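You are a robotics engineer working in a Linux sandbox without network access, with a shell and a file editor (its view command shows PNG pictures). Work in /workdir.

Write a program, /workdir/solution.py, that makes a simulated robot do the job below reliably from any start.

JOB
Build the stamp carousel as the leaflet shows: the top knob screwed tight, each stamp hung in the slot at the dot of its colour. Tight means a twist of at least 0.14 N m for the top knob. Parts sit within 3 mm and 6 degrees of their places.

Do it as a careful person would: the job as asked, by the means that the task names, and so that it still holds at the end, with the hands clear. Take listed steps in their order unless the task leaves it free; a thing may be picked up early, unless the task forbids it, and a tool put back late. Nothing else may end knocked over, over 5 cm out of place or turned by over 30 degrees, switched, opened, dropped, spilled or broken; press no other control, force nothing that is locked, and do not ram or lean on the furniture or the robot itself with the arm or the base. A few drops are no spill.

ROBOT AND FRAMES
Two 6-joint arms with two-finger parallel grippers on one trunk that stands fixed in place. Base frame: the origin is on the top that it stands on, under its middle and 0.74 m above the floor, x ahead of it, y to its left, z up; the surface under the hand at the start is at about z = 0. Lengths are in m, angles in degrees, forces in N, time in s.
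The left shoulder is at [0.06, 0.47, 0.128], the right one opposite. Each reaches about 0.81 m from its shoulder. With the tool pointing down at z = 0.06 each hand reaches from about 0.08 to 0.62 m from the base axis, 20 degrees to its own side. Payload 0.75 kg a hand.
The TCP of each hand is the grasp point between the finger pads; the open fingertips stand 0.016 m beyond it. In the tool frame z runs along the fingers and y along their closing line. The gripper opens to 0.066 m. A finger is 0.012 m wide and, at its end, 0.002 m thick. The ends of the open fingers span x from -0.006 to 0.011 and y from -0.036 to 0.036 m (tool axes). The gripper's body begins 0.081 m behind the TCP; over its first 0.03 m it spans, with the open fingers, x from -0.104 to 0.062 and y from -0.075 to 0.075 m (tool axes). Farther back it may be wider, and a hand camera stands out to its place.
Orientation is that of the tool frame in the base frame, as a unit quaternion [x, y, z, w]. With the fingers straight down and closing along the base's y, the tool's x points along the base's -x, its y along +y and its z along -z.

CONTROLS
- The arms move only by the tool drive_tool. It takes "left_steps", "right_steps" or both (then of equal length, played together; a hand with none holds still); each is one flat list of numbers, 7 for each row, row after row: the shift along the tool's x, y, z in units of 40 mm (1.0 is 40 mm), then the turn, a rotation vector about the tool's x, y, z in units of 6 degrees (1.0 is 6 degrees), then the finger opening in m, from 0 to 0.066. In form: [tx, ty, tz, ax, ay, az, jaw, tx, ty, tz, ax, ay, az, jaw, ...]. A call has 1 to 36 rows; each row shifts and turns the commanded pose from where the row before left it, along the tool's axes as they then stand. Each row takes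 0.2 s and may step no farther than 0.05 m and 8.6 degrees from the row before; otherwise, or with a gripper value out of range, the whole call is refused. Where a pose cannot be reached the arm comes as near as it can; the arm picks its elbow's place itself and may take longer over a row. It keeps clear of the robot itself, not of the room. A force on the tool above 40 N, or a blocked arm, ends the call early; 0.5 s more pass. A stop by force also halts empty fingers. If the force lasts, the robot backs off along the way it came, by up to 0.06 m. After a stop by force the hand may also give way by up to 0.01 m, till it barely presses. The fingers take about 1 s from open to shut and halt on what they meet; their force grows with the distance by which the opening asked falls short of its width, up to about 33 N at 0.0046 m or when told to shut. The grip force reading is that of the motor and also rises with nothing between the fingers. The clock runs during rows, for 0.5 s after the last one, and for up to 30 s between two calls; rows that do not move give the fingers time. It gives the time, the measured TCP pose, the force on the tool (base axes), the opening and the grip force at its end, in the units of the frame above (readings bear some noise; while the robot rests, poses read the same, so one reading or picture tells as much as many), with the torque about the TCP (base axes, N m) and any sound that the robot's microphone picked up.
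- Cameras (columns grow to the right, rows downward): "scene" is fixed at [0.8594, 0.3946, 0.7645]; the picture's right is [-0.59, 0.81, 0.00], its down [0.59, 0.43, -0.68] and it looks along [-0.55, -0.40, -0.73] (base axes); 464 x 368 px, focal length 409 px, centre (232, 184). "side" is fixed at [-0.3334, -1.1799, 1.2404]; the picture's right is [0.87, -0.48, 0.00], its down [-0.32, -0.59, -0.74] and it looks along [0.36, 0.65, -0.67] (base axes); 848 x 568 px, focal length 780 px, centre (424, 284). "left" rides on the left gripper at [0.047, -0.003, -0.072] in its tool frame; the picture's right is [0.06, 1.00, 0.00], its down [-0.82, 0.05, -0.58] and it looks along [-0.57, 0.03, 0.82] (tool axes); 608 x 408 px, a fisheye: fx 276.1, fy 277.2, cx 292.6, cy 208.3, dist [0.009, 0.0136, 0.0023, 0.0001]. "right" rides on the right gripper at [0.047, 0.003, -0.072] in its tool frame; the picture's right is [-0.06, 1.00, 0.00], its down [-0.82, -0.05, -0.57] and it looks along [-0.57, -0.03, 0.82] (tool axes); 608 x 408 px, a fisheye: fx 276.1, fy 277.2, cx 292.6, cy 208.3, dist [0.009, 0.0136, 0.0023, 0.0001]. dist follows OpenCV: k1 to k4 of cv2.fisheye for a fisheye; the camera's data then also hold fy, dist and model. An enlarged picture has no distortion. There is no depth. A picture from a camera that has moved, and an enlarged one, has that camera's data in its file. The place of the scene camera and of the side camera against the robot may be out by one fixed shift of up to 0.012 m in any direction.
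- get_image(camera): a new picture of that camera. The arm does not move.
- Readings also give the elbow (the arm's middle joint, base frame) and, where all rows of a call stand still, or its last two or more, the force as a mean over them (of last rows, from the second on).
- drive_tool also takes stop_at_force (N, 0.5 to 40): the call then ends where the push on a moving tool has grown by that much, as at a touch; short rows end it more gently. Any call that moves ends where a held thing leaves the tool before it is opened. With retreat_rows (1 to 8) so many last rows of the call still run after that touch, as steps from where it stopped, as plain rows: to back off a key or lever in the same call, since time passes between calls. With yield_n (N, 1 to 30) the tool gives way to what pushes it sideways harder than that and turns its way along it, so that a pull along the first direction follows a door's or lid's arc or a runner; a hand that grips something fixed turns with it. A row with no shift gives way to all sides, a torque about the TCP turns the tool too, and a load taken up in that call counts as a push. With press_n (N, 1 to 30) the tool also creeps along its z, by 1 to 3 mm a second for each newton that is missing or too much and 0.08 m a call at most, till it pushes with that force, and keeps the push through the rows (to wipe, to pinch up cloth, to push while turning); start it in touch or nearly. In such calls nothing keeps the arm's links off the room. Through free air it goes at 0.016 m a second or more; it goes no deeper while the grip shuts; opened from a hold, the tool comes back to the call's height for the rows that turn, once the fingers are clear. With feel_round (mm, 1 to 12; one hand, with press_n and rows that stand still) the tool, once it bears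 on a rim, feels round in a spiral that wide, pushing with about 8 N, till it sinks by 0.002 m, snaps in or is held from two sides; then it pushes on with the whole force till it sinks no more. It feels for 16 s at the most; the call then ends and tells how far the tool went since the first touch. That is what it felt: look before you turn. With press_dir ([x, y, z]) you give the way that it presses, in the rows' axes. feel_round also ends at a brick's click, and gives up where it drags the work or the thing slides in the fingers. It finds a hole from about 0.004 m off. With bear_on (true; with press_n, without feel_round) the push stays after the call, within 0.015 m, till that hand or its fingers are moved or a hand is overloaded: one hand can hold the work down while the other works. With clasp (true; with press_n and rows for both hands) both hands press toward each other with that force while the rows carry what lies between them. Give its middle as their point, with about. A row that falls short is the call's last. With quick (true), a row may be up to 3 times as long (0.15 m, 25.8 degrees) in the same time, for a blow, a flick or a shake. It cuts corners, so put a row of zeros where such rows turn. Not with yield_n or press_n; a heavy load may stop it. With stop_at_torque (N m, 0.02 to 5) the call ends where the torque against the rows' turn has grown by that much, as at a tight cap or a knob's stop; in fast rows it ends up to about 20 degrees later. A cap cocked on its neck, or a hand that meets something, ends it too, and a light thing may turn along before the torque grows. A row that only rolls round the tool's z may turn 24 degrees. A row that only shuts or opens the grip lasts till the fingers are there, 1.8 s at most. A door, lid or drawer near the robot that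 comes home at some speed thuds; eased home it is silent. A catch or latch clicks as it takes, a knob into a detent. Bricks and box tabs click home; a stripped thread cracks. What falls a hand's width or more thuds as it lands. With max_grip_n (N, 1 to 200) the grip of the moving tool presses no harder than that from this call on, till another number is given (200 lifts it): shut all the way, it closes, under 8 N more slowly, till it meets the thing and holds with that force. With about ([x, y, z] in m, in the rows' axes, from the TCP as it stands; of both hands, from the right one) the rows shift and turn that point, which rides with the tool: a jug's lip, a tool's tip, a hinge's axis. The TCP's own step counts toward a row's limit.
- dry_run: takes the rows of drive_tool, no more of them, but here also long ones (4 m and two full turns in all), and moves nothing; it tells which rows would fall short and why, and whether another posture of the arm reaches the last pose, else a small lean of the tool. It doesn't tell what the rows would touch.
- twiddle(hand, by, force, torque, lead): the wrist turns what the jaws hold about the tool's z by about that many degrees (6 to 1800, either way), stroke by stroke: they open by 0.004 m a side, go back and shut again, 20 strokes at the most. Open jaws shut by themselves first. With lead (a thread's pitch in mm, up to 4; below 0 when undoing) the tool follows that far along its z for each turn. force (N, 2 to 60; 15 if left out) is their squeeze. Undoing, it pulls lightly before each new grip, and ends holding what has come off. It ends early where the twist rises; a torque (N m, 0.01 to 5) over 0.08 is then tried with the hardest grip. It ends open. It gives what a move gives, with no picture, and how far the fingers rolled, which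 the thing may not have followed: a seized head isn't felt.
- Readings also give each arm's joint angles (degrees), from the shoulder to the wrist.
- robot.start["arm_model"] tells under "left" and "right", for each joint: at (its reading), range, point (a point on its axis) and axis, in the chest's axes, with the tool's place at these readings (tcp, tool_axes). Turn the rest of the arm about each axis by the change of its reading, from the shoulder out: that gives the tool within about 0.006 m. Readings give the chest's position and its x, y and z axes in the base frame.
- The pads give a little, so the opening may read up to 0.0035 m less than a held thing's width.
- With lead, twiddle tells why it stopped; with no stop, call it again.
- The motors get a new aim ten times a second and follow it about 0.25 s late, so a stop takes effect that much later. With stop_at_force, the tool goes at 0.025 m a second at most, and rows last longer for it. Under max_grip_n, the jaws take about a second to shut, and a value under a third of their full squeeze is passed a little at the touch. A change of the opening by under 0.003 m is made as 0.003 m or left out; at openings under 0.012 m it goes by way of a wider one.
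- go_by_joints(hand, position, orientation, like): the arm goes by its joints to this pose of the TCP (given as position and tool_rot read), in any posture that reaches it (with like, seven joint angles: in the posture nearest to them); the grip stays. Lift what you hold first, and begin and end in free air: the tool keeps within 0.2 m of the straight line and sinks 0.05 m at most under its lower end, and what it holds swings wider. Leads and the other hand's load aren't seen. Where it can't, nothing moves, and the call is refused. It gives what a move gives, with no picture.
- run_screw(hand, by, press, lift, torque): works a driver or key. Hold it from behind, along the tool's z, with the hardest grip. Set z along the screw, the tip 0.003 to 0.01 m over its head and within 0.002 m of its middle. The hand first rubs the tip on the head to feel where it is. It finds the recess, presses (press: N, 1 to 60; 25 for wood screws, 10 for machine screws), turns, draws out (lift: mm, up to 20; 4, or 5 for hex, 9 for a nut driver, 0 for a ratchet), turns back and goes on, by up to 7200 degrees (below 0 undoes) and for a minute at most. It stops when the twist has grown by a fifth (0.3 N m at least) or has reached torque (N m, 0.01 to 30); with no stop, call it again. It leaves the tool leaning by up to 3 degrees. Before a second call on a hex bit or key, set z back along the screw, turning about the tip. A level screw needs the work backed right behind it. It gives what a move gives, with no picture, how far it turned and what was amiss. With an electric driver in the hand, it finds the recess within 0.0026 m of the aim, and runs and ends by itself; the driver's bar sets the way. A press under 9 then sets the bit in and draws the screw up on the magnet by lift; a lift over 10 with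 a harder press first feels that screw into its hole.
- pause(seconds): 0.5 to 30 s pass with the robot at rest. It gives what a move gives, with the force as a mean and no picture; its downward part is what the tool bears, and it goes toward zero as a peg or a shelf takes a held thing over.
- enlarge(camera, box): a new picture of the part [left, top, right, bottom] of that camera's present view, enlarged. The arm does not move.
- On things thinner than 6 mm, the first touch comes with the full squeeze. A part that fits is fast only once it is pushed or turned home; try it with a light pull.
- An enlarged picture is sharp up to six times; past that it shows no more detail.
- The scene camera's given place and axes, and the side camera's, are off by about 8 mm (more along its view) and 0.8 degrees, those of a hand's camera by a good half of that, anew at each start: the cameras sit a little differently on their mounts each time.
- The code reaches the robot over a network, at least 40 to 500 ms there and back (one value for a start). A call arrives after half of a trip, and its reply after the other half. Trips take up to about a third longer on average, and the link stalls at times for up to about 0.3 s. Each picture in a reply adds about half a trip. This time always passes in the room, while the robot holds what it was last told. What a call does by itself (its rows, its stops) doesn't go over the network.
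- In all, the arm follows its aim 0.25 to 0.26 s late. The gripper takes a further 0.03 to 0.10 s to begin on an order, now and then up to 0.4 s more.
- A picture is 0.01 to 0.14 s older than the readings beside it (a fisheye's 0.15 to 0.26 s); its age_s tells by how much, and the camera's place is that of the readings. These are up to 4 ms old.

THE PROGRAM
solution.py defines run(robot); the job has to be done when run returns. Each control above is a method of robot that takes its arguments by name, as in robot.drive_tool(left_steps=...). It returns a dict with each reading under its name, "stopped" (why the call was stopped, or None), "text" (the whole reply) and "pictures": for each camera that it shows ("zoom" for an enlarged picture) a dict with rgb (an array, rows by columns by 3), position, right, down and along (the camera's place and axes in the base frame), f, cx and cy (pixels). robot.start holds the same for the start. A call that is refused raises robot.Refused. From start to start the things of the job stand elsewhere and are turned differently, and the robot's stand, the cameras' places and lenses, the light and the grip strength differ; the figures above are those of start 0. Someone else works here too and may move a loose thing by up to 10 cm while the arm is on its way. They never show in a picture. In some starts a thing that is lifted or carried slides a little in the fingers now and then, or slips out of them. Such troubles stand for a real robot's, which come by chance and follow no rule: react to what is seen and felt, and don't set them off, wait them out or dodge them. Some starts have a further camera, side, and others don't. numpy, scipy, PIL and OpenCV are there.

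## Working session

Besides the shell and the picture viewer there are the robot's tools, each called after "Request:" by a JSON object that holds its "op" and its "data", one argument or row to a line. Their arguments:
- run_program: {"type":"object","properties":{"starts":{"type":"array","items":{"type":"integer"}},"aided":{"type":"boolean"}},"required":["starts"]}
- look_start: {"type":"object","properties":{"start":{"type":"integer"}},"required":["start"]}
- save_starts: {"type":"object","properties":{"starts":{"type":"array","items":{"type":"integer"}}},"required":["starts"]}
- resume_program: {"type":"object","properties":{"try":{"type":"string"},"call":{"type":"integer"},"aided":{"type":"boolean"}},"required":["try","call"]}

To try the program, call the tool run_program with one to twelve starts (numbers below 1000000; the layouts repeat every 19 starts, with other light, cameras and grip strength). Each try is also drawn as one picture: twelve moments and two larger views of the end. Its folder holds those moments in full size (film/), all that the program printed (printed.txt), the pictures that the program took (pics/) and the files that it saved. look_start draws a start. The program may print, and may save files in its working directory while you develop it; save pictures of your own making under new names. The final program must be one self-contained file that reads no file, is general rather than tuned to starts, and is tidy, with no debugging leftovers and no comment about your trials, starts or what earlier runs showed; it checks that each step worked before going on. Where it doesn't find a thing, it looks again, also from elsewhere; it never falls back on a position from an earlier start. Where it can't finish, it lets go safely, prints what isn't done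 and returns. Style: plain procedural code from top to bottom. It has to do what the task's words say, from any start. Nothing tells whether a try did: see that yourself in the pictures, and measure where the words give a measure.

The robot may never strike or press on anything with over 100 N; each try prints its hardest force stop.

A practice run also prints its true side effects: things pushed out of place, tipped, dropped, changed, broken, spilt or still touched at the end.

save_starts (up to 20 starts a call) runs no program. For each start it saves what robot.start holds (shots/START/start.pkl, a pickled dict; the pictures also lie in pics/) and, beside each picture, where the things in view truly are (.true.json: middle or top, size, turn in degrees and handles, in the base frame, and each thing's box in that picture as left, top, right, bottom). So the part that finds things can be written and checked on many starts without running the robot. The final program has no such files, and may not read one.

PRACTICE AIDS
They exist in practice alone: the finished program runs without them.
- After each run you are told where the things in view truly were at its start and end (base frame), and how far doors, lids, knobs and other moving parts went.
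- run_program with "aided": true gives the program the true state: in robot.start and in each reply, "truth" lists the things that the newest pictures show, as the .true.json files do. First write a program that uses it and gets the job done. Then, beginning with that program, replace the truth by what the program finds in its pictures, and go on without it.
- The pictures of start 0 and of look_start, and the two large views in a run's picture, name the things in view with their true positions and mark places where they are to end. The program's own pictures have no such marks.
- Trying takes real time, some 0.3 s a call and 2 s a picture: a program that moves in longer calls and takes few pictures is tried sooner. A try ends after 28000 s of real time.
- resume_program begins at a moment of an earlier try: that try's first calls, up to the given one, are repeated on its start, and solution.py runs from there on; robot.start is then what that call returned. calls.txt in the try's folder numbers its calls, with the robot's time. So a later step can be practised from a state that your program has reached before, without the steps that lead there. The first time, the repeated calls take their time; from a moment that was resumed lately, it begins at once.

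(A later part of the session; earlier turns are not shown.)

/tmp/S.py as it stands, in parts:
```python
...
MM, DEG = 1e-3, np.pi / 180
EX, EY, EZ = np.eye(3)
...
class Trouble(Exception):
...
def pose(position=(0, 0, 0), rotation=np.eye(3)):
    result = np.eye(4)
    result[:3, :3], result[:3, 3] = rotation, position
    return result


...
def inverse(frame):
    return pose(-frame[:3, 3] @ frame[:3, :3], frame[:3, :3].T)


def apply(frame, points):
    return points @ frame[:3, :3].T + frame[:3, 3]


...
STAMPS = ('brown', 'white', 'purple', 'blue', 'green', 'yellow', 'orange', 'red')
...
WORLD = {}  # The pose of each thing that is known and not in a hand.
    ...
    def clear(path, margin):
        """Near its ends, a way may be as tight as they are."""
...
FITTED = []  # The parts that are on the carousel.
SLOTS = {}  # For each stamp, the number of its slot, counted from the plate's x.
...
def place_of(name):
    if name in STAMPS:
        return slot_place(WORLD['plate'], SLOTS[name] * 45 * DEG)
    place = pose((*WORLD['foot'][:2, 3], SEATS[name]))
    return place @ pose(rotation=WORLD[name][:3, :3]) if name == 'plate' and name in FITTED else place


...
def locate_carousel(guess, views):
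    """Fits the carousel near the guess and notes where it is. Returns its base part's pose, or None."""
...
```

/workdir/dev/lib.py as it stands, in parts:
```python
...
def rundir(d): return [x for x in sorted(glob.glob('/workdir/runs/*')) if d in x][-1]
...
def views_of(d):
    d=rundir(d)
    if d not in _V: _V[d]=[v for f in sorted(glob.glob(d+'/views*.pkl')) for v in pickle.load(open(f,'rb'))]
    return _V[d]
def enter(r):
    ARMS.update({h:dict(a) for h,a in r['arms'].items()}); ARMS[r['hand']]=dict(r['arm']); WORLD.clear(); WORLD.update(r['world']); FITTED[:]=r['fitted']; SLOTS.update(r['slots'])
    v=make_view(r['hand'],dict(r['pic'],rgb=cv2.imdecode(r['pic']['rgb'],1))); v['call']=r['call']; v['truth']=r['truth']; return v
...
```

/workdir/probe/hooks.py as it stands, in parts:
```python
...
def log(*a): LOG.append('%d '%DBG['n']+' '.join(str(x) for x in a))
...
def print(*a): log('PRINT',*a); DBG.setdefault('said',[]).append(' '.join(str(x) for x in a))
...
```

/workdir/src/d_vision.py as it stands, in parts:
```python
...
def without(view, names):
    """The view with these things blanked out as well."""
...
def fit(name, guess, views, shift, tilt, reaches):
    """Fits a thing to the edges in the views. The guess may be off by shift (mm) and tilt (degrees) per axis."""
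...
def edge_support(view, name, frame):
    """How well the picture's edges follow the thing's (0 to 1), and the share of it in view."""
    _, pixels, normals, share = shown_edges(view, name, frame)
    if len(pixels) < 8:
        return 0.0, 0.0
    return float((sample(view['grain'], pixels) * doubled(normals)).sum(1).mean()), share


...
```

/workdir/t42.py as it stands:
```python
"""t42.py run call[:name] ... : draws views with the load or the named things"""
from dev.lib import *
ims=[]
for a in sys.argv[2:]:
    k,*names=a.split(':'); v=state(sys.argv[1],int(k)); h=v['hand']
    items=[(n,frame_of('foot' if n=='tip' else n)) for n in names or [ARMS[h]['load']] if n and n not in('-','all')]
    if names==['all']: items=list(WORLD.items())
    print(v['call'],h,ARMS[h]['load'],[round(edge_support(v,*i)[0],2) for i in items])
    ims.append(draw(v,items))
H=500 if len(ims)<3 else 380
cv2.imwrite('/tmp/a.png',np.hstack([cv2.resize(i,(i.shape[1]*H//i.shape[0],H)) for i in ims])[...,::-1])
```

Request:
{"op": "run_program", "data": {
  "starts": [76,78,79,80,82,83,84,87,89,92],
  "aided": true
}}

```text
start 76: the program ran to its end; ended at 1249 s after 557 calls; force stops 0; side effects: none; picture: runs/036_start76/film.png
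truly, at the start (base frame, m): carousel foot middle [0.365, -0.04, 0.083], turned -90.0 degrees; chrome column middle [0.417, 0.337, 0.038], turned -154.0 degrees; brass bearing middle [0.461, 0.354, 0.005], turned -52.0 degrees; slotted plate middle [0.325, 0.228, 0.02], turned -94.0 degrees; teal collar middle [0.266, 0.345, 0.018], turned -94.0 degrees; clip dish middle [0.389, -0.438, 0.018], turned -134.0 degrees; round stamp middle [0.4, -0.25, 0.04], turned -90.0 degrees; round stamp middle [0.3, -0.336, 0.04], turned 42.0 degrees; round stamp middle [0.4, -0.366, 0.04], turned -90.0 degrees; round stamp middle [0.32, -0.192, 0.04], turned -90.0 degrees; round stamp middle [0.223, -0.407, 0.013], turned -67.0 degrees; round stamp middle [0.493, -0.308, 0.013], turned 87.0 degrees; round stamp middle [0.32, -0.25, 0.04], turned -90.0 degrees; round stamp middle [0.4, -0.192, 0.04], turned -90.0 degrees; top knob middle [0.32, -0.438, 0.019], turned 0.0 degrees; stamp board middle [0.355, -0.32, 0.004], turned -90.0 degrees
truly, at the end (base frame, m): carousel foot middle [0.25, -0.046, 0.083], turned -96.0 degrees; chrome column middle [0.25, -0.046, 0.05], turned 147.0 degrees; brass bearing middle [0.25, -0.046, 0.085], turned -76.0 degrees; slotted plate middle [0.251, -0.046, 0.102], turned -136.0 degrees; teal collar middle [0.25, -0.046, 0.124], turned -151.0 degrees; clip dish middle [0.25, -0.046, 0.144], turned -132.0 degrees; round stamp middle [0.207, -0.089, 0.083], turned -77.0 degrees; round stamp middle [0.25, -0.107, 0.083], turned 97.0 degrees; round stamp middle [0.294, -0.089, 0.083], turned 23.0 degrees; round stamp middle [0.312, -0.046, 0.083], turned 41.0 degrees; round stamp middle [0.297, -0.003, 0.083], turned -18.0 degrees; round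 stamp middle [0.253, 0.018, 0.083], turned 79.0 degrees; round stamp middle [0.207, 0.001, 0.083], turned 178.0 degrees; round stamp middle [0.188, -0.044, 0.083], turned -130.0 degrees; top knob middle [0.25, -0.046, 0.166], turned 59.0 degrees; stamp board middle [0.355, -0.32, 0.004], turned -90.0 degrees
The carousel is built.

start 78: the program ran to its end; ended at 1157 s after 589 calls; force stops 0; side effects: none; picture: runs/036_start78/film.png
truly, at the start (base frame, m): carousel foot middle [0.365, 0.01, 0.083], turned -90.0 degrees; chrome column middle [0.452, 0.353, 0.01], turned 99.0 degrees; brass bearing middle [0.374, 0.396, 0.011], turned -66.0 degrees; slotted plate middle [0.343, 0.228, 0.02], turned -82.0 degrees; teal collar middle [0.261, 0.33, 0.018], turned -82.0 degrees; clip dish middle [0.448, -0.399, 0.018], turned -139.0 degrees; round stamp middle [0.4, -0.2, 0.04], turned -90.0 degrees; round stamp middle [0.32, -0.258, 0.04], turned -90.0 degrees; round stamp middle [0.428, -0.316, 0.04], turned 124.0 degrees; round stamp middle [0.32, -0.142, 0.04], turned -90.0 degrees; round stamp middle [0.32, -0.316, 0.04], turned -90.0 degrees; round stamp middle [0.438, -0.25, 0.04], turned 134.0 degrees; round stamp middle [0.32, -0.2, 0.04], turned -90.0 degrees; round stamp middle [0.4, -0.142, 0.04], turned -90.0 degrees; top knob middle [0.325, -0.372, 0.019], turned 60.0 degrees; carousel parts board middle [0.332, 0.259, 0.004], turned -82.0 degrees
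truly, at the end (base frame, m): carousel foot middle [0.234, -0.034, 0.083], turned -107.0 degrees; chrome column middle [0.235, -0.034, 0.05], turned -17.0 degrees; brass bearing middle [0.235, -0.034, 0.085], turned 157.0 degrees; slotted plate middle [0.235, -0.034, 0.102], turned -134.0 degrees; teal collar middle [0.235, -0.034, 0.124], turned -141.0 degrees; clip dish middle [0.235, -0.034, 0.144], turned -110.0 degrees; round stamp middle [0.192, -0.078, 0.083], turned -75.0 degrees; round stamp middle [0.235, -0.095, 0.083], turned -39.0 degrees; round stamp middle [0.28, -0.076, 0.083], turned -123.0 degrees; round stamp middle [0.297, -0.033, 0.083], turned 45.0 degrees; round stamp middle [0.277, 0.011, 0.083], turned 101.0 degrees; round stamp middle [0.235, 0.03, 0.083], turned 10.0 degrees; round stamp middle [0.191, 0.01, 0.083], turned 178.0 degrees; round stamp middle [0.172, -0.033, 0.083], turned -136.0 degrees; top knob middle [0.234, -0.034, 0.166], turned 68.0 degrees; stamp board middle [0.355, -0.27, 0.004], turned -90.0 degrees
Trying again: the foot has moved | The carousel is built.

start 79: the program ran to its end; ended at 1187 s after 550 calls; force stops 0; side effects: none; picture: runs/036_start79/film.png
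truly, at the start (base frame, m): carousel foot middle [0.365, 0.01, 0.083], turned -90.0 degrees; chrome column middle [0.418, 0.372, 0.038], turned 144.0 degrees; brass bearing middle [0.352, 0.355, 0.013], turned -93.0 degrees; slotted plate middle [0.353, 0.242, 0.02], turned -93.0 degrees; teal collar middle [0.292, 0.358, 0.018], turned -93.0 degrees; clip dish middle [0.4, -0.388, 0.018], turned -90.0 degrees; round stamp middle [0.4, -0.2, 0.04], turned -90.0 degrees; round stamp middle [0.32, -0.258, 0.04], turned -90.0 degrees; round stamp middle [0.371, -0.312, 0.04], turned -94.0 degrees; round stamp middle [0.32, -0.142, 0.04], turned -90.0 degrees; round stamp middle [0.32, -0.316, 0.04], turned -90.0 degrees; round stamp middle [0.504, -0.27, 0.013], turned 92.0 degrees; round stamp middle [0.32, -0.2, 0.04], turned -90.0 degrees; round stamp middle [0.4, -0.142, 0.04], turned -90.0 degrees; top knob middle [0.339, -0.377, 0.019], turned 44.0 degrees; stamp board middle [0.355, -0.27, 0.004], turned -90.0 degrees
truly, at the end (base frame, m): carousel foot middle [0.24, -0.044, 0.083], turned -95.0 degrees; chrome column middle [0.24, -0.044, 0.05], turned 76.0 degrees; brass bearing middle [0.24, -0.044, 0.085], turned -67.0 degrees; slotted plate middle [0.24, -0.044, 0.102], turned -139.0 degrees; teal collar middle [0.24, -0.044, 0.124], turned -155.0 degrees; clip dish middle [0.24, -0.044, 0.144], turned -22.0 degrees; round stamp middle [0.193, -0.084, 0.083], turned -89.0 degrees; round stamp middle [0.237, -0.106, 0.083], turned -42.0 degrees; round stamp middle [0.28, -0.09, 0.083], turned 1.0 degrees; round stamp middle [0.302, -0.048, 0.083], turned 93.0 degrees; round stamp middle [0.289, -0.004, 0.083], turned 91.0 degrees; round stamp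 middle [0.247, 0.02, 0.083], turned 95.0 degrees; round stamp middle [0.2, 0.005, 0.083], turned 162.0 degrees; round stamp middle [0.178, -0.038, 0.083], turned -142.0 degrees; top knob middle [0.24, -0.044, 0.166], turned 52.0 degrees; carousel parts board middle [0.348, 0.275, 0.004], turned -93.0 degrees
The carousel is built.

start 80: the program ran to its end; ended at 639 s after 245 calls; force stops 0; side effects: none; picture: runs/036_start80/film.png
truly, at the start (base frame, m): carousel foot middle [0.365, 0.01, 0.083], turned -90.0 degrees; chrome column middle [0.4, 0.351, 0.038], turned 49.0 degrees; brass bearing middle [0.353, 0.329, 0.013], turned -93.0 degrees; slotted plate middle [0.353, 0.216, 0.02], turned -93.0 degrees; teal collar middle [0.293, 0.333, 0.018], turned -93.0 degrees; clip dish middle [0.449, -0.383, 0.017], turned -173.0 degrees; round stamp middle [0.4, -0.2, 0.04], turned -90.0 degrees; round stamp middle [0.273, -0.247, 0.04], turned -19.0 degrees; round stamp middle [0.4, -0.316, 0.04], turned -90.0 degrees; round stamp middle [0.32, -0.142, 0.04], turned -90.0 degrees; round stamp middle [0.228, -0.396, 0.032], turned -30.0 degrees; round stamp middle [0.4, -0.258, 0.04], turned -90.0 degrees; round stamp middle [0.32, -0.2, 0.04], turned -90.0 degrees; round stamp middle [0.4, -0.142, 0.04], turned -90.0 degrees; top knob middle [0.374, -0.401, 0.019], turned 19.0 degrees; stamp board middle [0.355, -0.27, 0.004], turned -90.0 degrees
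truly, at the end (base frame, m): carousel foot middle [0.233, -0.048, 0.083], turned -94.0 degrees; chrome column middle [0.233, -0.049, 0.05], turned -1.0 degrees; brass bearing middle [0.233, -0.048, 0.085], turned -106.0 degrees; slotted plate middle [0.143, 0.186, 0.012], turned -145.0 degrees; teal collar middle [0.293, 0.333, 0.018], turned -93.0 degrees; clip dish middle [0.449, -0.383, 0.017], turned -173.0 degrees; round stamp middle [0.4, -0.2, 0.04], turned -90.0 degrees; round stamp middle [0.273, -0.247, 0.04], turned -19.0 degrees; round stamp middle [0.4, -0.316, 0.04], turned -90.0 degrees; round stamp middle [0.32, -0.142, 0.04], turned -90.0 degrees; round stamp middle [0.228, -0.396, 0.032], turned -30.0 degrees; round stamp middle [0.4, -0.258, 0.04], turned -90.0 degrees; round stamp middle [0.32, -0.2, 0.04], turned -90.0 degrees; round stamp middle [0.4, -0.142, 0.04], turned -90.0 degrees; top knob middle [0.374, -0.401, 0.019], turned 19.0 degrees; stamp board middle [0.355, -0.27, 0.004], turned -90.0 degrees
Trying again: the rod is not where it was | Trying again: the rod is not where it was | Trying again: the rod is not where it was | Trying again: the rod is not where it was | Not fitted: plate, collar, dish, knob, brown, white, purple, blue, green, yellow, orange, red

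start 82: the program ran to its end; ended at 1417 s after 657 calls; force stops 0; side effects: none; picture: runs/036_start82/film.png
truly, at the start (base frame, m): carousel foot middle [0.315, -0.04, 0.083], turned -90.0 degrees; chrome column middle [0.339, 0.304, 0.038], turned -56.0 degrees; brass bearing middle [0.401, 0.278, 0.01], turned 79.0 degrees; slotted plate middle [0.289, 0.156, 0.02], turned -94.0 degrees; teal collar middle [0.192, 0.347, 0.009], turned 12.0 degrees; clip dish middle [0.407, -0.349, 0.016], turned -179.0 degrees; round stamp middle [0.35, -0.25, 0.04], turned -90.0 degrees; round stamp middle [0.219, -0.296, 0.04], turned -150.0 degrees; round stamp middle [0.312, -0.394, 0.04], turned -23.0 degrees; round stamp middle [0.27, -0.192, 0.04], turned -90.0 degrees; round stamp middle [0.252, -0.37, 0.04], turned 96.0 degrees; round stamp middle [0.442, -0.305, 0.013], turned -115.0 degrees; round stamp middle [0.27, -0.25, 0.04], turned -90.0 degrees; round stamp middle [0.35, -0.192, 0.04], turned -90.0 degrees; top knob middle [0.444, -0.452, 0.011], turned -127.0 degrees; carousel parts board middle [0.286, 0.19, 0.004], turned -94.0 degrees
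truly, at the end (base frame, m): carousel foot middle [0.245, -0.049, 0.083], turned -92.0 degrees; chrome column middle [0.246, -0.049, 0.05], turned -63.0 degrees; brass bearing middle [0.246, -0.049, 0.085], turned 69.0 degrees; slotted plate middle [0.246, -0.049, 0.102], turned -141.0 degrees; teal collar middle [0.246, -0.049, 0.124], turned 177.0 degrees; clip dish middle [0.246, -0.05, 0.144], turned 177.0 degrees; round stamp middle [0.198, -0.088, 0.083], turned -84.0 degrees; round stamp middle [0.24, -0.111, 0.083], turned -112.0 degrees; round stamp middle [0.285, -0.097, 0.083], turned 92.0 degrees; round stamp middle [0.308, -0.056, 0.083], turned 38.0 degrees; round stamp middle [0.296, -0.01, 0.083], turned -68.0 degrees; round stamp middle [0.253, 0.014, 0.083], turned -4.0 degrees; round stamp middle [0.208, -0.001, 0.083], turned 172.0 degrees; round stamp middle [0.183, -0.042, 0.083], turned -142.0 degrees; top knob middle [0.245, -0.049, 0.166], turned 147.0 degrees; stamp board middle [0.305, -0.32, 0.004], turned -90.0 degrees
Trying again: the bearing is not where it was | The carousel is built.

start 83: the program ran to its end; ended at 1272 s after 573 calls; force stops 0; side effects: none; picture: runs/036_start83/film.png
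truly, at the start (base frame, m): carousel foot middle [0.265, -0.04, 0.083], turned -90.0 degrees; chrome column middle [0.299, 0.303, 0.038], turned -92.0 degrees; brass bearing middle [0.32, 0.358, 0.01], turned -89.0 degrees; slotted plate middle [0.24, 0.192, 0.02], turned -92.0 degrees; teal collar middle [0.179, 0.308, 0.018], turned -92.0 degrees; clip dish middle [0.3, -0.438, 0.018], turned -90.0 degrees; round stamp middle [0.3, -0.25, 0.04], turned -90.0 degrees; round stamp middle [0.22, -0.308, 0.04], turned -90.0 degrees; round stamp middle [0.323, -0.379, 0.04], turned 8.0 degrees; round stamp middle [0.22, -0.192, 0.04], turned -90.0 degrees; round stamp middle [0.12, -0.345, 0.013], turned 66.0 degrees; round stamp middle [0.332, -0.31, 0.04], turned -9.0 degrees; round stamp middle [0.22, -0.25, 0.04], turned -90.0 degrees; round stamp middle [0.3, -0.192, 0.04], turned -90.0 degrees; top knob middle [0.22, -0.438, 0.019], turned 0.0 degrees; leaflet middle [0.486, -0.154, 0.133], turned -95.0 degrees
truly, at the end (base frame, m): carousel foot middle [0.265, -0.04, 0.083], turned -93.0 degrees; chrome column middle [0.266, -0.04, 0.05], turned -139.0 degrees; brass bearing middle [0.266, -0.04, 0.085], turned 134.0 degrees; slotted plate middle [0.266, -0.04, 0.102], turned -142.0 degrees; teal collar middle [0.266, -0.04, 0.124], turned 146.0 degrees; clip dish middle [0.266, -0.041, 0.144], turned -86.0 degrees; round stamp middle [0.217, -0.076, 0.083], turned -87.0 degrees; round stamp middle [0.258, -0.101, 0.083], turned -47.0 degrees; round stamp middle [0.303, -0.089, 0.083], turned 120.0 degrees; round stamp middle [0.329, -0.049, 0.083], turned 26.0 degrees; round stamp middle [0.317, -0.002, 0.083], turned -23.0 degrees; round stamp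 middle [0.275, 0.023, 0.083], turned -106.0 degrees; round stamp middle [0.228, 0.011, 0.083], turned 169.0 degrees; round stamp middle [0.205, -0.031, 0.083], turned -148.0 degrees; top knob middle [0.265, -0.04, 0.166], turned 51.0 degrees; stamp board middle [0.255, -0.32, 0.004], turned -90.0 degrees
The carousel is built.

start 84: the program ran to its end; ended at 1313 s after 598 calls; force stops 0; side effects: none; picture: runs/036_start84/film.png
truly, at the start (base frame, m): carousel foot middle [0.315, -0.04, 0.083], turned -90.0 degrees; chrome column middle [0.364, 0.311, 0.038], turned -83.0 degrees; brass bearing middle [0.37, 0.361, 0.011], turned 8.0 degrees; slotted plate middle [0.26, 0.218, 0.02], turned -103.0 degrees; teal collar middle [0.219, 0.36, 0.018], turned 150.0 degrees; clip dish middle [0.353, -0.447, 0.018], turned 24.0 degrees; round stamp middle [0.35, -0.25, 0.04], turned -90.0 degrees; round stamp middle [0.27, -0.308, 0.04], turned -90.0 degrees; round stamp middle [0.449, -0.361, 0.013], turned 82.0 degrees; round stamp middle [0.27, -0.192, 0.04], turned -90.0 degrees; round stamp middle [0.27, -0.366, 0.04], turned -90.0 degrees; round stamp middle [0.327, -0.348, 0.04], turned -155.0 degrees; round stamp middle [0.27, -0.25, 0.04], turned -90.0 degrees; round stamp middle [0.35, -0.192, 0.04], turned -90.0 degrees; top knob middle [0.288, -0.44, 0.019], turned 79.0 degrees; stamp board middle [0.305, -0.32, 0.004], turned -90.0 degrees
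truly, at the end (base frame, m): carousel foot middle [0.244, -0.049, 0.083], turned -99.0 degrees; chrome column middle [0.244, -0.049, 0.05], turned -93.0 degrees; brass bearing middle [0.244, -0.049, 0.085], turned -128.0 degrees; slotted plate middle [0.244, -0.049, 0.102], turned -135.0 degrees; teal collar middle [0.244, -0.049, 0.124], turned 159.0 degrees; clip dish middle [0.244, -0.049, 0.144], turned 65.0 degrees; round stamp middle [0.201, -0.091, 0.083], turned -78.0 degrees; round stamp middle [0.245, -0.11, 0.083], turned -37.0 degrees; round stamp middle [0.288, -0.091, 0.083], turned 29.0 degrees; round stamp middle [0.308, -0.048, 0.083], turned 40.0 degrees; round stamp middle [0.29, -0.004, 0.083], turned 105.0 degrees; round stamp middle [0.245, 0.016, 0.083], turned 89.0 degrees; round stamp middle [0.2, -0.003, 0.083], turned 169.0 degrees; round stamp middle [0.183, -0.047, 0.083], turned -137.0 degrees; top knob middle [0.244, -0.049, 0.166], turned 137.0 degrees; stamp board middle [0.305, -0.32, 0.004], turned -90.0 degrees
Trying again: the column sticks on the rod | The carousel is built.

start 87: the program ran to its end; ended at 1428 s after 644 calls; force stops 0; side effects: none; picture: runs/036_start87/film.png
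truly, at the start (base frame, m): carousel foot middle [0.365, 0.01, 0.083], turned -90.0 degrees; chrome column middle [0.394, 0.404, 0.01], turned 177.0 degrees; brass bearing middle [0.341, 0.325, 0.013], turned -87.0 degrees; slotted plate middle [0.353, 0.213, 0.02], turned -87.0 degrees; teal collar middle [0.281, 0.322, 0.018], turned -87.0 degrees; clip dish middle [0.4, -0.388, 0.018], turned -90.0 degrees; round stamp middle [0.4, -0.2, 0.04], turned -90.0 degrees; round stamp middle [0.32, -0.258, 0.04], turned -90.0 degrees; round stamp middle [0.505, -0.277, 0.013], turned -89.0 degrees; round stamp middle [0.32, -0.142, 0.04], turned -90.0 degrees; round stamp middle [0.305, -0.325, 0.04], turned 44.0 degrees; round stamp middle [0.4, -0.258, 0.04], turned -90.0 degrees; round stamp middle [0.32, -0.2, 0.04], turned -90.0 degrees; round stamp middle [0.4, -0.142, 0.04], turned -90.0 degrees; top knob middle [0.32, -0.388, 0.019], turned 0.0 degrees; stamp board middle [0.355, -0.27, 0.004], turned -90.0 degrees
truly, at the end (base frame, m): carousel foot middle [0.226, -0.04, 0.083], turned -95.0 degrees; chrome column middle [0.226, -0.04, 0.05], turned 37.0 degrees; brass bearing middle [0.226, -0.04, 0.085], turned -77.0 degrees; slotted plate middle [0.226, -0.04, 0.102], turned -135.0 degrees; teal collar middle [0.226, -0.04, 0.124], turned -154.0 degrees; clip dish middle [0.226, -0.04, 0.144], turned -59.0 degrees; round stamp middle [0.182, -0.083, 0.083], turned -86.0 degrees; round stamp middle [0.226, -0.102, 0.083], turned -43.0 degrees; round stamp middle [0.269, -0.083, 0.083], turned -87.0 degrees; round stamp middle [0.289, -0.041, 0.083], turned 42.0 degrees; round stamp middle [0.272, 0.004, 0.083], turned -122.0 degrees; round stamp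 middle [0.227, 0.024, 0.083], turned 148.0 degrees; round stamp middle [0.182, 0.005, 0.083], turned 180.0 degrees; round stamp middle [0.164, -0.039, 0.083], turned -142.0 degrees; top knob middle [0.225, -0.04, 0.166], turned 12.0 degrees; stamp board middle [0.355, -0.27, 0.004], turned -90.0 degrees
Trying again: the rod is not where it was | Trying again: the bearing sits badly in the fingers | The carousel is built.

start 89: the program ran to its end; ended at 984 s after 527 calls; force stops 0; side effects: none; picture: runs/036_start89/film.png
truly, at the start (base frame, m): carousel foot middle [0.265, -0.04, 0.083], turned -90.0 degrees; chrome column middle [0.28, 0.308, 0.038], turned -100.0 degrees; brass bearing middle [0.305, 0.36, 0.01], turned -22.0 degrees; slotted plate middle [0.208, 0.205, 0.02], turned -100.0 degrees; teal collar middle [0.195, 0.359, 0.018], turned 131.0 degrees; clip dish middle [0.332, -0.438, 0.018], turned 54.0 degrees; round stamp middle [0.3, -0.25, 0.04], turned -90.0 degrees; round stamp middle [0.17, -0.313, 0.04], turned 161.0 degrees; round stamp middle [0.3, -0.366, 0.04], turned -90.0 degrees; round stamp middle [0.22, -0.192, 0.04], turned -90.0 degrees; round stamp middle [0.189, -0.4, 0.04], turned 176.0 degrees; round stamp middle [0.394, -0.353, 0.013], turned -66.0 degrees; round stamp middle [0.22, -0.25, 0.04], turned -90.0 degrees; round stamp middle [0.3, -0.192, 0.04], turned -90.0 degrees; top knob middle [0.253, -0.436, 0.019], turned -99.0 degrees; leaflet middle [0.502, -0.065, 0.133], turned -89.0 degrees
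truly, at the end (base frame, m): carousel foot middle [0.27, -0.042, 0.083], turned -98.0 degrees; chrome column middle [0.27, -0.043, 0.05], turned -149.0 degrees; brass bearing middle [0.271, -0.042, 0.085], turned -142.0 degrees; slotted plate middle [0.27, -0.042, 0.102], turned -140.0 degrees; teal collar middle [0.27, -0.042, 0.124], turned -22.0 degrees; clip dish middle [0.27, -0.042, 0.144], turned 81.0 degrees; round stamp middle [0.224, -0.081, 0.083], turned -93.0 degrees; round stamp middle [0.266, -0.103, 0.083], turned -164.0 degrees; round stamp middle [0.309, -0.089, 0.083], turned 13.0 degrees; round stamp middle [0.333, -0.048, 0.083], turned 25.0 degrees; round stamp middle [0.319, -0.003, 0.083], turned 7.0 degrees; round stamp middle [0.278, 0.021, 0.083], turned -175.0 degrees; round stamp middle [0.231, 0.008, 0.083], turned 163.0 degrees; round stamp middle [0.209, -0.035, 0.083], turned -141.0 degrees; top knob middle [0.27, -0.042, 0.166], turned -42.0 degrees; stamp board middle [0.255, -0.32, 0.004], turned -90.0 degrees
Trying again: the bearing is not where it was | The carousel is built.

start 92: the program ran to its end; ended at 1254 s after 600 calls; force stops 0; side effects: none; picture: runs/036_start92/film.png
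truly, at the start (base frame, m): carousel foot middle [0.315, 0.01, 0.083], turned -90.0 degrees; chrome column middle [0.342, 0.342, 0.038], turned -108.0 degrees; brass bearing middle [0.358, 0.382, 0.013], turned -173.0 degrees; slotted plate middle [0.256, 0.251, 0.02], turned -108.0 degrees; teal collar middle [0.228, 0.379, 0.018], turned -108.0 degrees; clip dish middle [0.332, -0.343, 0.018], turned 93.0 degrees; round stamp middle [0.35, -0.2, 0.04], turned -90.0 degrees; round stamp middle [0.231, -0.258, 0.04], turned -21.0 degrees; round stamp middle [0.452, -0.293, 0.013], turned 115.0 degrees; round stamp middle [0.27, -0.142, 0.04], turned -90.0 degrees; round stamp middle [0.27, -0.316, 0.04], turned -90.0 degrees; round stamp middle [0.35, -0.258, 0.04], turned -90.0 degrees; round stamp middle [0.27, -0.2, 0.04], turned -90.0 degrees; round stamp middle [0.35, -0.142, 0.04], turned -90.0 degrees; top knob middle [0.312, -0.417, 0.019], turned 106.0 degrees; stamp board middle [0.305, -0.27, 0.004], turned -90.0 degrees
truly, at the end (base frame, m): carousel foot middle [0.215, -0.018, 0.083], turned -94.0 degrees; chrome column middle [0.216, -0.018, 0.05], turned -138.0 degrees; brass bearing middle [0.216, -0.018, 0.085], turned 151.0 degrees; slotted plate middle [0.216, -0.018, 0.102], turned -133.0 degrees; teal collar middle [0.216, -0.018, 0.124], turned 111.0 degrees; clip dish middle [0.216, -0.018, 0.144], turned 141.0 degrees; round stamp middle [0.174, -0.062, 0.083], turned -87.0 degrees; round stamp middle [0.218, -0.079, 0.083], turned 20.0 degrees; round stamp middle [0.26, -0.059, 0.083], turned -106.0 degrees; round stamp middle [0.278, -0.016, 0.083], turned 35.0 degrees; round stamp middle [0.258, 0.027, 0.083], turned 102.0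 degrees; round stamp middle [0.215, 0.046, 0.083], turned 143.0 degrees; round stamp middle [0.17, 0.027, 0.083], turned 170.0 degrees; round stamp middle [0.153, -0.019, 0.083], turned -137.0 degrees; top knob middle [0.215, -0.018, 0.166], turned 164.0 degrees; carousel parts board middle [0.261, 0.284, 0.004], turned -108.0 degrees
Trying again: there is no free way for the left hand | The carousel is built.
```

```bash
cd /workdir; for s in 76 78 79 82 83 84 87 89 92; do echo -n "$s: "; grep " noted " runs/036_start$s/log.txt | grep "brown\|white\|purple\|blue\|green\|yellow\|orange\|red" | sed 's/\[//' | awk '{printf "%s%s ", substr($3,1,2), $5; if($4!="True") printf "! "}'; echo; done
```

```text
76: br-0.8 wh-1.5 pu-1.3 bl-1.3 gr-1.5 ye-1.0 or-0.8 re-1.4 br-0.0 wh1.7 gr-0.0 ye-0.8 or-0.8 re-1.5 pu1.9 bl1.5 
78: br-0.8 wh-0.8 pu-1.4 bl-0.0 gr-1.1 ye-1.3 or-1.3 re-0.4 br0.3 wh2.0 gr0.5 ye-0.9 or-1.2 re-0.3 pu1.6 bl2.8 ! bl-0.6 br0.2 wh2.3 ! pu1.6 bl-0.6 gr0.5 re0.0 ye-0.8 or-1.2 wh-1.0 br0.3 wh-0.7 pu1.6 bl-0.6 gr0.3 re0.0 ye-0.9 or-1.2 
79: br-0.4 wh-1.7 pu-1.1 bl-1.7 gr-1.7 ye-1.7 or-0.6 re-0.3 br0.5 wh1.2 gr-0.2 ye-1.4 or-0.4 re-0.3 pu1.7 bl0.5 
82: br-0.8 wh-0.4 pu-1.5 bl-0.8 gr-1.0 ye-1.0 or-0.4 re-1.2 br0.9 wh3.2 ! gr0.3 ye-0.7 or-0.4 re-1.1 pu1.6 bl1.5 wh-1.3 br0.7 wh-1.1 pu1.6 bl1.5 gr0.4 re-0.7 ye-0.7 or-0.4 
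83: br-1.3 wh-1.3 pu-1.6 bl-0.3 gr0.5 ye-1.3 or-0.7 re-1.8 br-0.7 wh2.0 gr2.0 ye-1.1 or-0.8 re-1.8 pu1.6 bl2.0 
84: br-0.9 wh-1.4 pu-1.3 bl-1.3 gr-0.3 ye-2.0 or-1.4 re-1.5 br-0.6 wh1.0 gr1.9 ye-1.3 or-1.2 re-1.2 pu2.0 bl1.8 
87: br-1.5 wh-2.1 pu-2.0 bl-1.4 gr-0.7 ye-2.0 or-0.8 re-0.7 br-0.2 wh1.1 gr1.0 ye-1.6 or-0.5 re-0.5 pu1.5 bl1.3 
89: br-1.4 wh-1.7 pu-1.6 bl-1.7 gr-0.6 ye-1.8 or-0.7 re-1.8 br-0.4 wh1.6 gr0.6 ye-1.7 or-1.7 re-1.8 pu1.3 bl0.6 
92: br-0.7 wh-1.0 pu-1.3 bl-0.3 gr-1.6 ye-1.8 or-1.2 re-1.8 wh1.6 gr0.2 ye-1.5 or-1.2 re-1.8 br0.2 pu2.0 bl2.6 ! bl-0.6 br0.0 wh1.9 pu2.0 bl-0.7 gr0.2 re-1.4 ye-1.5 or-1.1 
```

View /workdir/runs/036_start84/film.png

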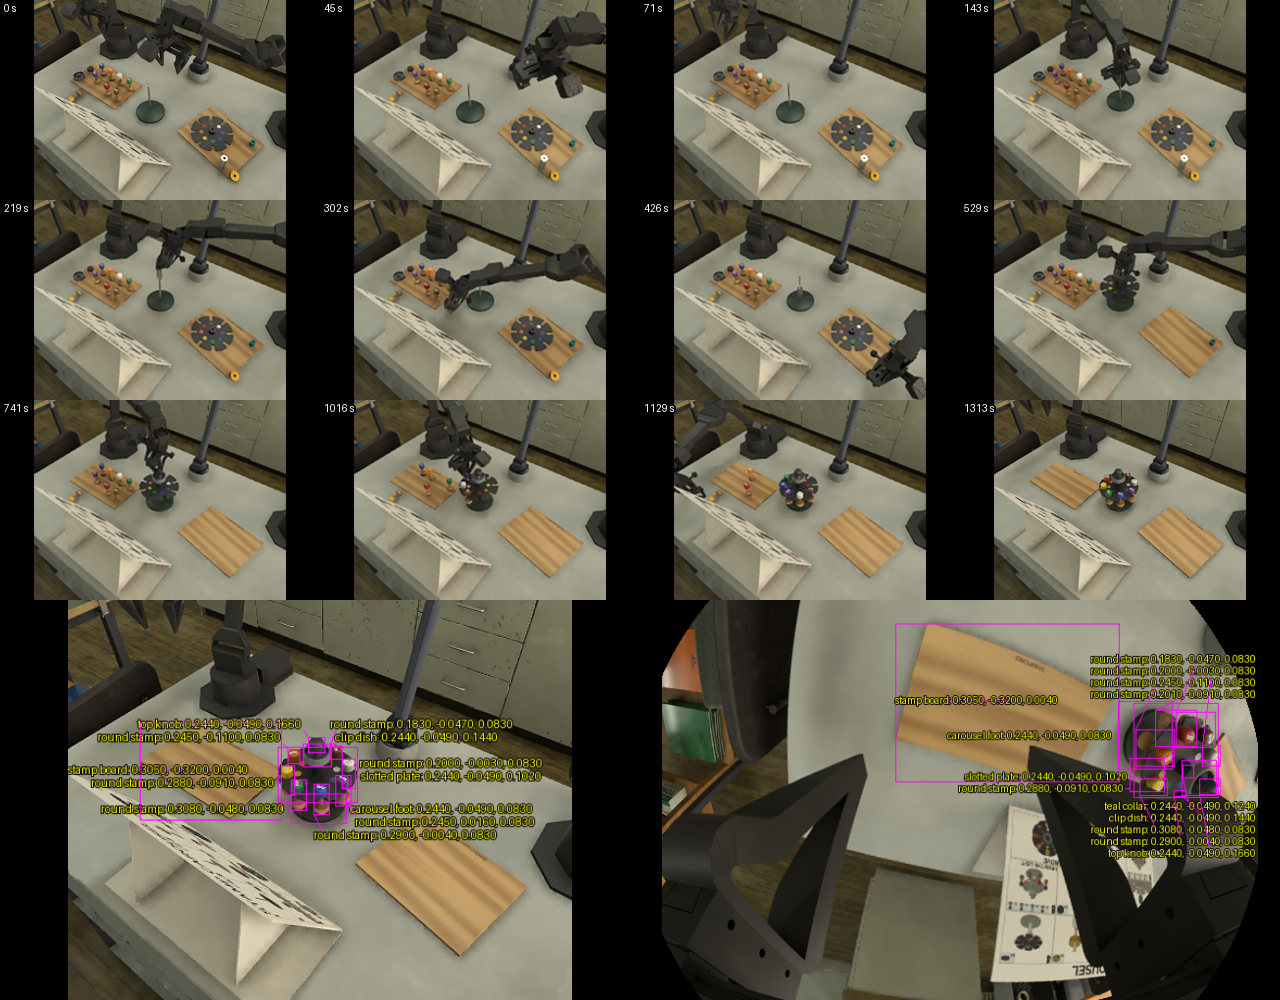

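```bash
cd /workdir && cat > t69.py <<'E'
"""radial offsets of hung stamps through time"""
from dev.lib import *
d=sys.argv[1]; L={}
for l in open(rundir(d)+'/log.txt'):
    if l[0].isdigit(): L.setdefault(int(l.split()[0]),[]).append(l)
for r in views_of(d):
    if 'brown' in r['fitted'] and r['pic'].get('model')=='fisheye' and any('carousel' in l for l in L.get(r['call'],[])):
        v=enter(r); p=locate_carousel(WORLD['plate'],[v]); v=without(dict(v,camera=WORLD['plate']@inverse(p)@v['camera']),['dish','knob']); out=[]
        for n in [n for n in STAMPS if n in FITTED][:4]:
            f=max((fit('head',place_of(n)@pose(EX*o*MM),[v],(4,4,.2),.3,(2,1.2,.7)) for o in (-2,0,2)),key=lambda f:edge_support(v,'head',f)[0]); s,sh=edge_support(v,'head',f)
            out.append('%s %5.1f %4.1f'%(n[:2],*apply(inverse(place_of(n))@f,EZ*.044)[:2]/MM) if sh>.8 and s>.6 else ' '*13)
        print(r['call'],'%4.0f'%(np.arctan2(*place_of('brown')[1::-1,0])/DEG),(r['arm']['load'] or '--')[:2],'slot' if any('in slot' in l for l in L[r['call']]) else '    ',' | '.join(out))
E
python t69.py 036_start87
```

```text
443  -87 wh                   
448  -43 wh slot              
451  -43 wh slot              
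455  -43 --                   
468  -43 pu                    |              
473    0 pu slot               |              
476    1 pu slot               |              
480    0 --                    |              
493    0 bl                    |               |              
498   44 bl slot               |               |              
501   45 bl slot               |               |              
505   45 --                    |               |              
519   45 gr                    |               |               |              
524   90 gr slot               |               |               |              
527   90 gr slot               |               |               |              
531   90 --                    |               |               |              
576   89 ye                    |               |               |              
581  137 ye slot               |               |               |              
584  137 ye slot               |               |               |              
588  137 --                    |               |               |              
601  137 or                    |               |               |              
606 -180 or slot               |               |               |              
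609 -179 or slot               |               |               |              
613 -179 --                    |               |               |              
626 -179 re                    |               |               |              
630 -179 re slot               |               |               |              
633 -179 re slot               |               |               |              
637 -179 --                    |               |               |              
```

```bash
cd /workdir && python t42.py 036_start87 576:- 584:-; sed -n '/===== orange/,/===== red/p' runs/036_start87/log.txt | tail -22 | cut -c1-130
```

```text
576 right yellow []
584 right yellow []
593   refine orange q 0.87 [-0.0 -0.0 0.1] [-0.0 -0.0 -0.0]
594   slide r [327 -253 82] short [-0.3 -0.1 -0.7][-0.2 0.0 -0.0] [1 1 4] w40.0 g0
595   slide r [327 -253 74] short [-0.1 1.0 1.2][0.3 -0.0 -0.1] [0 -1 3] w40.0 g0
596   jaw 0 [1 1 2] w22.4 g25
597   slide r [328 -254 98] short [1.0 0.2 1.0][0.3 -0.3 -0.0] [1 0 -6] w22.4 g25
598   load orange [-0.0 0.2 -0.1][-1.4 0.3 -0.0] True sup 0.76
598  turn orange orange @-133 +45
600   load orange [0.0 0.0 -0.3][-0.0 -0.1 0.0] True sup 0.84
601   carousel [0.1 1.4 0.9] tilt[0.1 0.0] yaw -0.2 sup 0.86
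602   slide r [171 -101 125] short [1.2 -0.4 0.2][-0.0 0.2 0.3] [-3 -8 -1] w22.4 g25
603   slide r [187 -83 125] short [2.2 1.3 0.3][0.1 0.1 0.4] [-3 -8 -2] w22.4 g25
606   carousel [-0.2 -0.8 1.5] tilt[0.1 -0.2] yaw -1.9 sup 0.79
606   in slot [4.7 1.4 8.0] slip [0.0 -0.0 0.0]
607   slide r [230 -96 121] short [-1.1 0.1 -0.4][-0.3 0.1 -0.1] [-3 -8 -1] w22.4 g25
609   carousel [-0.3 -0.2 1.5] tilt[0.1 -0.1] yaw 0.5 sup 0.84
609   in slot [-1.3 0.5 5.4] slip [0.0 0.0 -0.1]
610   slide r [230 -97 116] short [-0.0 -0.2 -1.2][-0.1 0.2 -0.0] [-0 -0 2] w22.4 g25
611   jaw 40 [1 2 3] w40.3 g0
612   slide r [228 -96 176] short [1.2 0.1 2.3][0.3 -0.1 0.2] [1 1 -5] w40.3 g0
613   carousel [0.2 -0.2 2.1] tilt[0.3 0.6] yaw -0.1 sup 0.77
614   noted orange True [-0.8 0.0 -0.1] sup 0.94
614 ===== red t=1365 cpu=268 wall=4134
```

View /tmp/a.png

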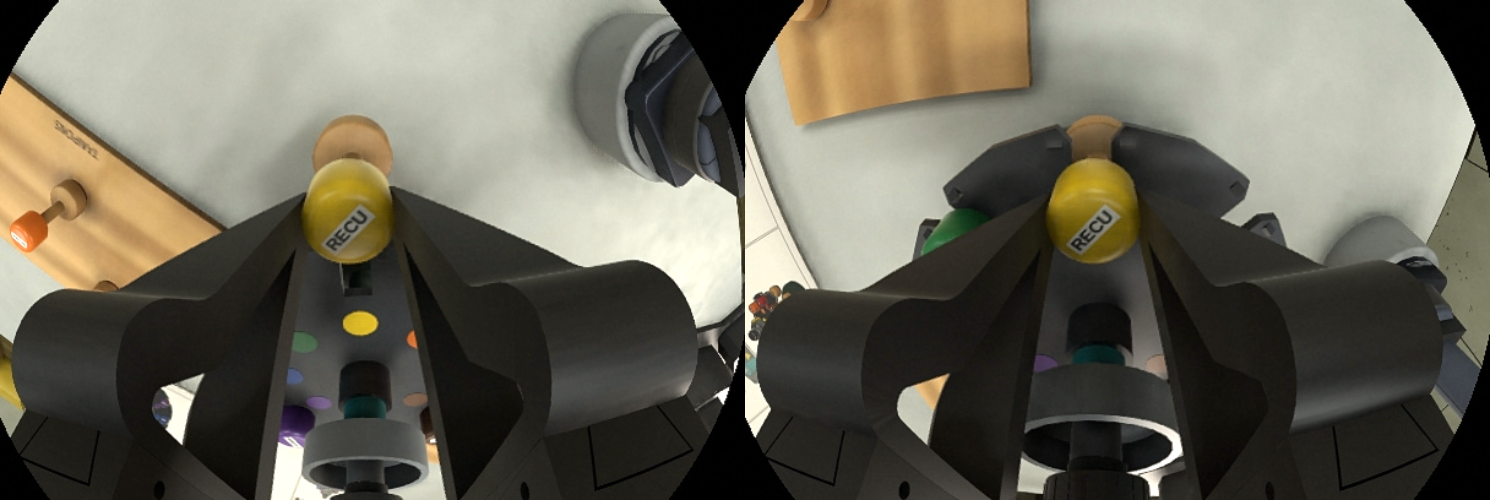

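```bash
cd /workdir && cat > t69.py <<'E'
"""radial offsets of hung stamps through time (truth), averaged over runs"""
from dev.lib import *
import collections,dev.lib as LB
A=collections.defaultdict(lambda:collections.defaultdict(list))
for d in sys.argv[1:]:
    L={}
    for l in open(rundir(d)+'/log.txt'):
        if l[0].isdigit(): L.setdefault(int(l.split()[0]),[]).append(l)
    seen=collections.Counter()
    for r in views_of(d):
        if 'brown' in r['fitted'] and 'red' not in r['fitted'] and r['pic'].get('model')=='fisheye' and any('carousel' in l for l in L.get(r['call'],[])):
            k=sum(n in r['fitted'] for n in STAMPS); phase='2slot' if any('in slot' in l for l in L[r['call']]) else '1out' if r['arm']['load'] else '3free'
            seen[k,phase]+=1; key=(k,phase,seen[k,phase])
            T=r['truth']; P=[t for t in T if 'plate' in t['name']]
            if not P: continue
            c=np.array(P[0]['centre']); WORLD.update(r['world']); SLOTS.update(r['slots'])
            for n in STAMPS[:k]:
                for t in T:
                    if t['name']=='round stamp' and np.linalg.norm((t['centre']-c-place_of(n)[:3,0]*.062)[:2])<.03 and phase!='x': A[key][n].append(np.linalg.norm((t['centre']-c)[:2])/MM)
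    LB._V.clear()
for key in sorted(A):
    if key[2]<3 and max(map(len,A[key].values()))>3: print(key,' '.join('%s %.1f(%d)'%(n[:2],np.mean(v),len(v)) for n in STAMPS for v in [A[key][n]] if v))
E
python t69.py 036_start{76,78,79,82,83,84,87,89,92}
```

```text
(1, '1out', 1) br 61.3(9)
(1, '2slot', 1) br 61.5(9)
(1, '2slot', 2) br 61.7(9)
(1, '3free', 1) br 61.9(9)
(2, '1out', 1) br 61.9(9) wh 61.1(9)
(2, '2slot', 1) br 62.6(9) wh 61.9(9)
(2, '2slot', 2) br 62.6(9) wh 62.0(9)
(2, '3free', 1) br 62.6(9) wh 62.0(9)
(3, '1out', 1) br 62.6(9) wh 62.0(9) pu 60.8(9)
(3, '2slot', 1) br 62.8(9) wh 62.7(9) pu 61.6(9)
(3, '2slot', 2) br 62.7(8) wh 62.7(8) pu 61.6(8)
(3, '3free', 1) br 63.0(9) wh 62.9(9) pu 61.7(9)
(4, '1out', 1) br 63.0(9) wh 62.9(9) pu 61.7(9) bl 61.2(9)
(4, '2slot', 1) br 62.6(9) wh 63.3(9) pu 62.5(9) bl 62.2(9)
(4, '2slot', 2) br 62.6(9) wh 63.4(9) pu 62.5(9) bl 62.1(9)
(4, '3free', 1) br 62.9(9) wh 63.6(9) pu 62.5(9) bl 61.9(9)
(5, '1out', 1) br 62.9(9) wh 63.6(9) pu 62.5(9) bl 61.9(9) gr 61.2(9)
(5, '2slot', 1) br 62.6(9) wh 64.0(9) pu 63.5(9) bl 62.7(9) gr 61.8(9)
(5, '2slot', 2) br 62.6(9) wh 64.0(9) pu 63.5(9) bl 62.7(9) gr 61.8(9)
(5, '3free', 1) br 62.4(9) wh 64.0(9) pu 63.6(9) bl 62.7(9) gr 62.0(9)
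(6, '1out', 1) br 62.4(9) wh 64.0(9) pu 63.6(9) bl 62.7(9) gr 62.0(9) ye 61.0(9)
(6, '2slot', 1) br 62.4(9) wh 63.8(9) pu 64.1(9) bl 63.7(9) gr 62.4(9) ye 61.0(9)
(6, '2slot', 2) br 62.4(9) wh 64.0(9) pu 64.1(9) bl 63.7(9) gr 62.4(9) ye 61.0(9)
(6, '3free', 1) br 62.3(9) wh 64.1(9) pu 64.2(9) bl 63.8(9) gr 62.5(9) ye 61.1(9)
(7, '1out', 1) br 62.3(9) wh 64.1(9) pu 64.2(9) bl 63.8(9) gr 62.5(9) ye 61.1(9) or 61.4(9)
(7, '2slot', 1) br 62.3(9) wh 64.2(9) pu 64.2(9) bl 63.8(9) gr 62.5(9) ye 61.1(9) or 61.4(9)
(7, '2slot', 2) br 62.3(9) wh 64.2(9) pu 64.2(9) bl 63.9(9) gr 62.5(9) ye 61.0(9) or 61.4(9)
(7, '3free', 1) br 62.1(9) wh 63.9(9) pu 64.1(9) bl 63.8(9) gr 62.6(9) ye 61.1(9) or 61.4(9)
```

```bash
cd /workdir && grep -n -B9 "PRINT Trying" runs/036_start80/log.txt | grep -v slide | cut -c1-150 | head -30; grep -h " rod " runs/036*/log.txt | awk '{print $NF}' | sort | head -20 | tr '\n' ' '; grep -B6 "PRINT Trying" runs/036_start87/log.txt | cut -c1-150
```

```text
75-115  carry plate ('left', 'plate') lean -15 from [350 219 20] [-0.00 0.00 1.00] rest None
76-117   refine plate q 0.85 [0.2 -0.1 0.2] [0.0 0.0 -0.0]
78-119   refine plate q 0.83 [0.2 -0.1 -0.1] [-0.0 -0.0 0.0]
81-122   jaw 0 [-1 0 4] w24.3 g30
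83-124   load plate [0.1 -0.3 -0.0][-0.0 0.3 0.0] True sup 0.81
84:128 PRINT Trying again: the rod is not where it was
--
94-150  carry plate ('left', 'plate') lean -15 from [141 189 13] [0.00 -0.00 1.00] rest None
95-152   refine plate q 0.83 [-0.6 0.0 -0.0] [0.0 0.0 -0.0]
97-154   refine plate q 0.81 [-0.1 0.0 0.1] [-0.0 -0.0 0.0]
100-157   jaw 0 [-0 -2 6] w24.0 g31
102-159   load plate [0.0 -0.3 0.0][-0.0 0.2 0.0] True sup 0.82
103:163 PRINT Trying again: the rod is not where it was
--
113-187  carry plate ('left', 'plate') lean -15 from [140 189 13] [0.00 0.00 1.00] rest None
114-189   refine plate q 0.83 [-0.1 0.1 -0.5] [0.0 0.0 -0.0]
116-191   refine plate q 0.80 [0.1 -0.2 -0.1] [0.0 -0.0 -0.0]
119-194   jaw 0 [-0 -2 5] w23.8 g31
121-196   load plate [0.0 -0.8 -0.2][-0.0 0.1 0.1] True sup 0.83
122:200 PRINT Trying again: the rod is not where it was
--
132-224  carry plate ('left', 'plate') lean -15 from [141 188 13] [0.00 0.00 1.00] rest None
133-226   refine plate q 0.82 [-0.2 0.4 0.1] [0.0 0.0 -0.0]
135-228   refine plate q 0.81 [0.1 -0.5 0.0] [-0.0 -0.0 -0.0]
138-231   jaw 0 [1 -0 2] w23.5 g30
140-233   load plate [0.5 0.3 0.3][-0.1 0.2 0.0] True sup 0.83
141:237 PRINT Trying again: the rod is not where it was
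0.42 0.60 0.62 0.63 0.69 0.69 0.69 0.70 0.71 0.72 0.73 0.73 0.73 0.74 0.74 0.75 0.75 0.75 0.77 0.77 59   slide l [397 443 25] short [-0.9 -1.6 0.7][-0.0 0.2 -0.2] [1 1 3] w37.8 g0
60   slide l [397 437 20] short [-1.2 -1.5 -0.6][-0.1 0.0 0.0] [2 2 3] w37.8 g0
61   slide l [397 437 20] short [-1.2 -0.9 -1.4][-0.2 0.1 0.0] [7 3 -4] w37.8 g0
62   jaw 0 [4 2 0] w19.9 g25
63   slide l [398 438 46] short [0.1 0.4 1.7][-0.1 -0.3 0.1] [-0 -0 -6] w19.9 g25
64   load column [0.9 0.6 0.7][0.1 -0.0 0.5] True sup 0.80
81 PRINT Trying again: the rod is not where it was
--
141   refine bearing q 0.96 [-0.2 0.2 -0.0] [-0.0 0.0 0.0]
142   slide l [342 329 34] short [0.2 -0.1 0.4][0.2 -0.1 -0.4] [1 -1 4] w47.9 g0
143   slide l [343 328 27] short [0.5 -0.8 0.6][-0.0 -0.1 -0.1] [-1 0 6] w47.9 g0
144   jaw 0 [-2 -0 5] w28.3 g25
145   slide l [340 324 51] short [-0.6 -4.7 -0.3][-0.2 -0.1 -0.4] [0 -1 -6] w28.3 g25
146   load bearing [0.0 0.0 0.0][0.0 0.0 0.0] False sup 0.08
146 PRINT Trying again: the bearing sits badly in the fingers
```

```bash
cd /workdir && python t42.py 036_start80 126:tip 128:tip && cp /tmp/a.png /tmp/b.png; python t42.py 036_start87 79:tip 81:tip 141:bearing 146; sed -n 62,82p runs/036_start87/calls.txt | tr '\n' ';'; python -c "
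import cv2,numpy as np
a,b=cv2.imread('/tmp/a.png'),cv2.imread('/tmp/b.png'); b=cv2.resize(b,(760,380)); cv2.imwrite('/tmp/a.png',np.vstack([np.hstack([b,0*b]),a]))"
```

```text
126 left plate [0.05]
128 left plate [0.0]
79 left column [0.02]
81 left column [0.0]
141 left None [0.88]
146 left bearing [0.08]
62 175.1 s drive_tool;63 177.1 s drive_tool;64 177.5 s enlarge;65 186.0 s drive_tool;66 188.8 s drive_tool;67 189.1 s enlarge;68 190.7 s drive_tool;69 191.0 s enlarge;70 192.7 s drive_tool;71 193.0 s enlarge;72 194.8 s drive_tool;73 195.1 s enlarge;74 198.4 s drive_tool;75 198.8 s enlarge;76 200.4 s drive_tool;77 200.7 s enlarge;78 202.4 s drive_tool;79 202.7 s enlarge;80 204.6 s drive_tool;81 204.9 s enlarge;82 205.4 s enlarge;
```

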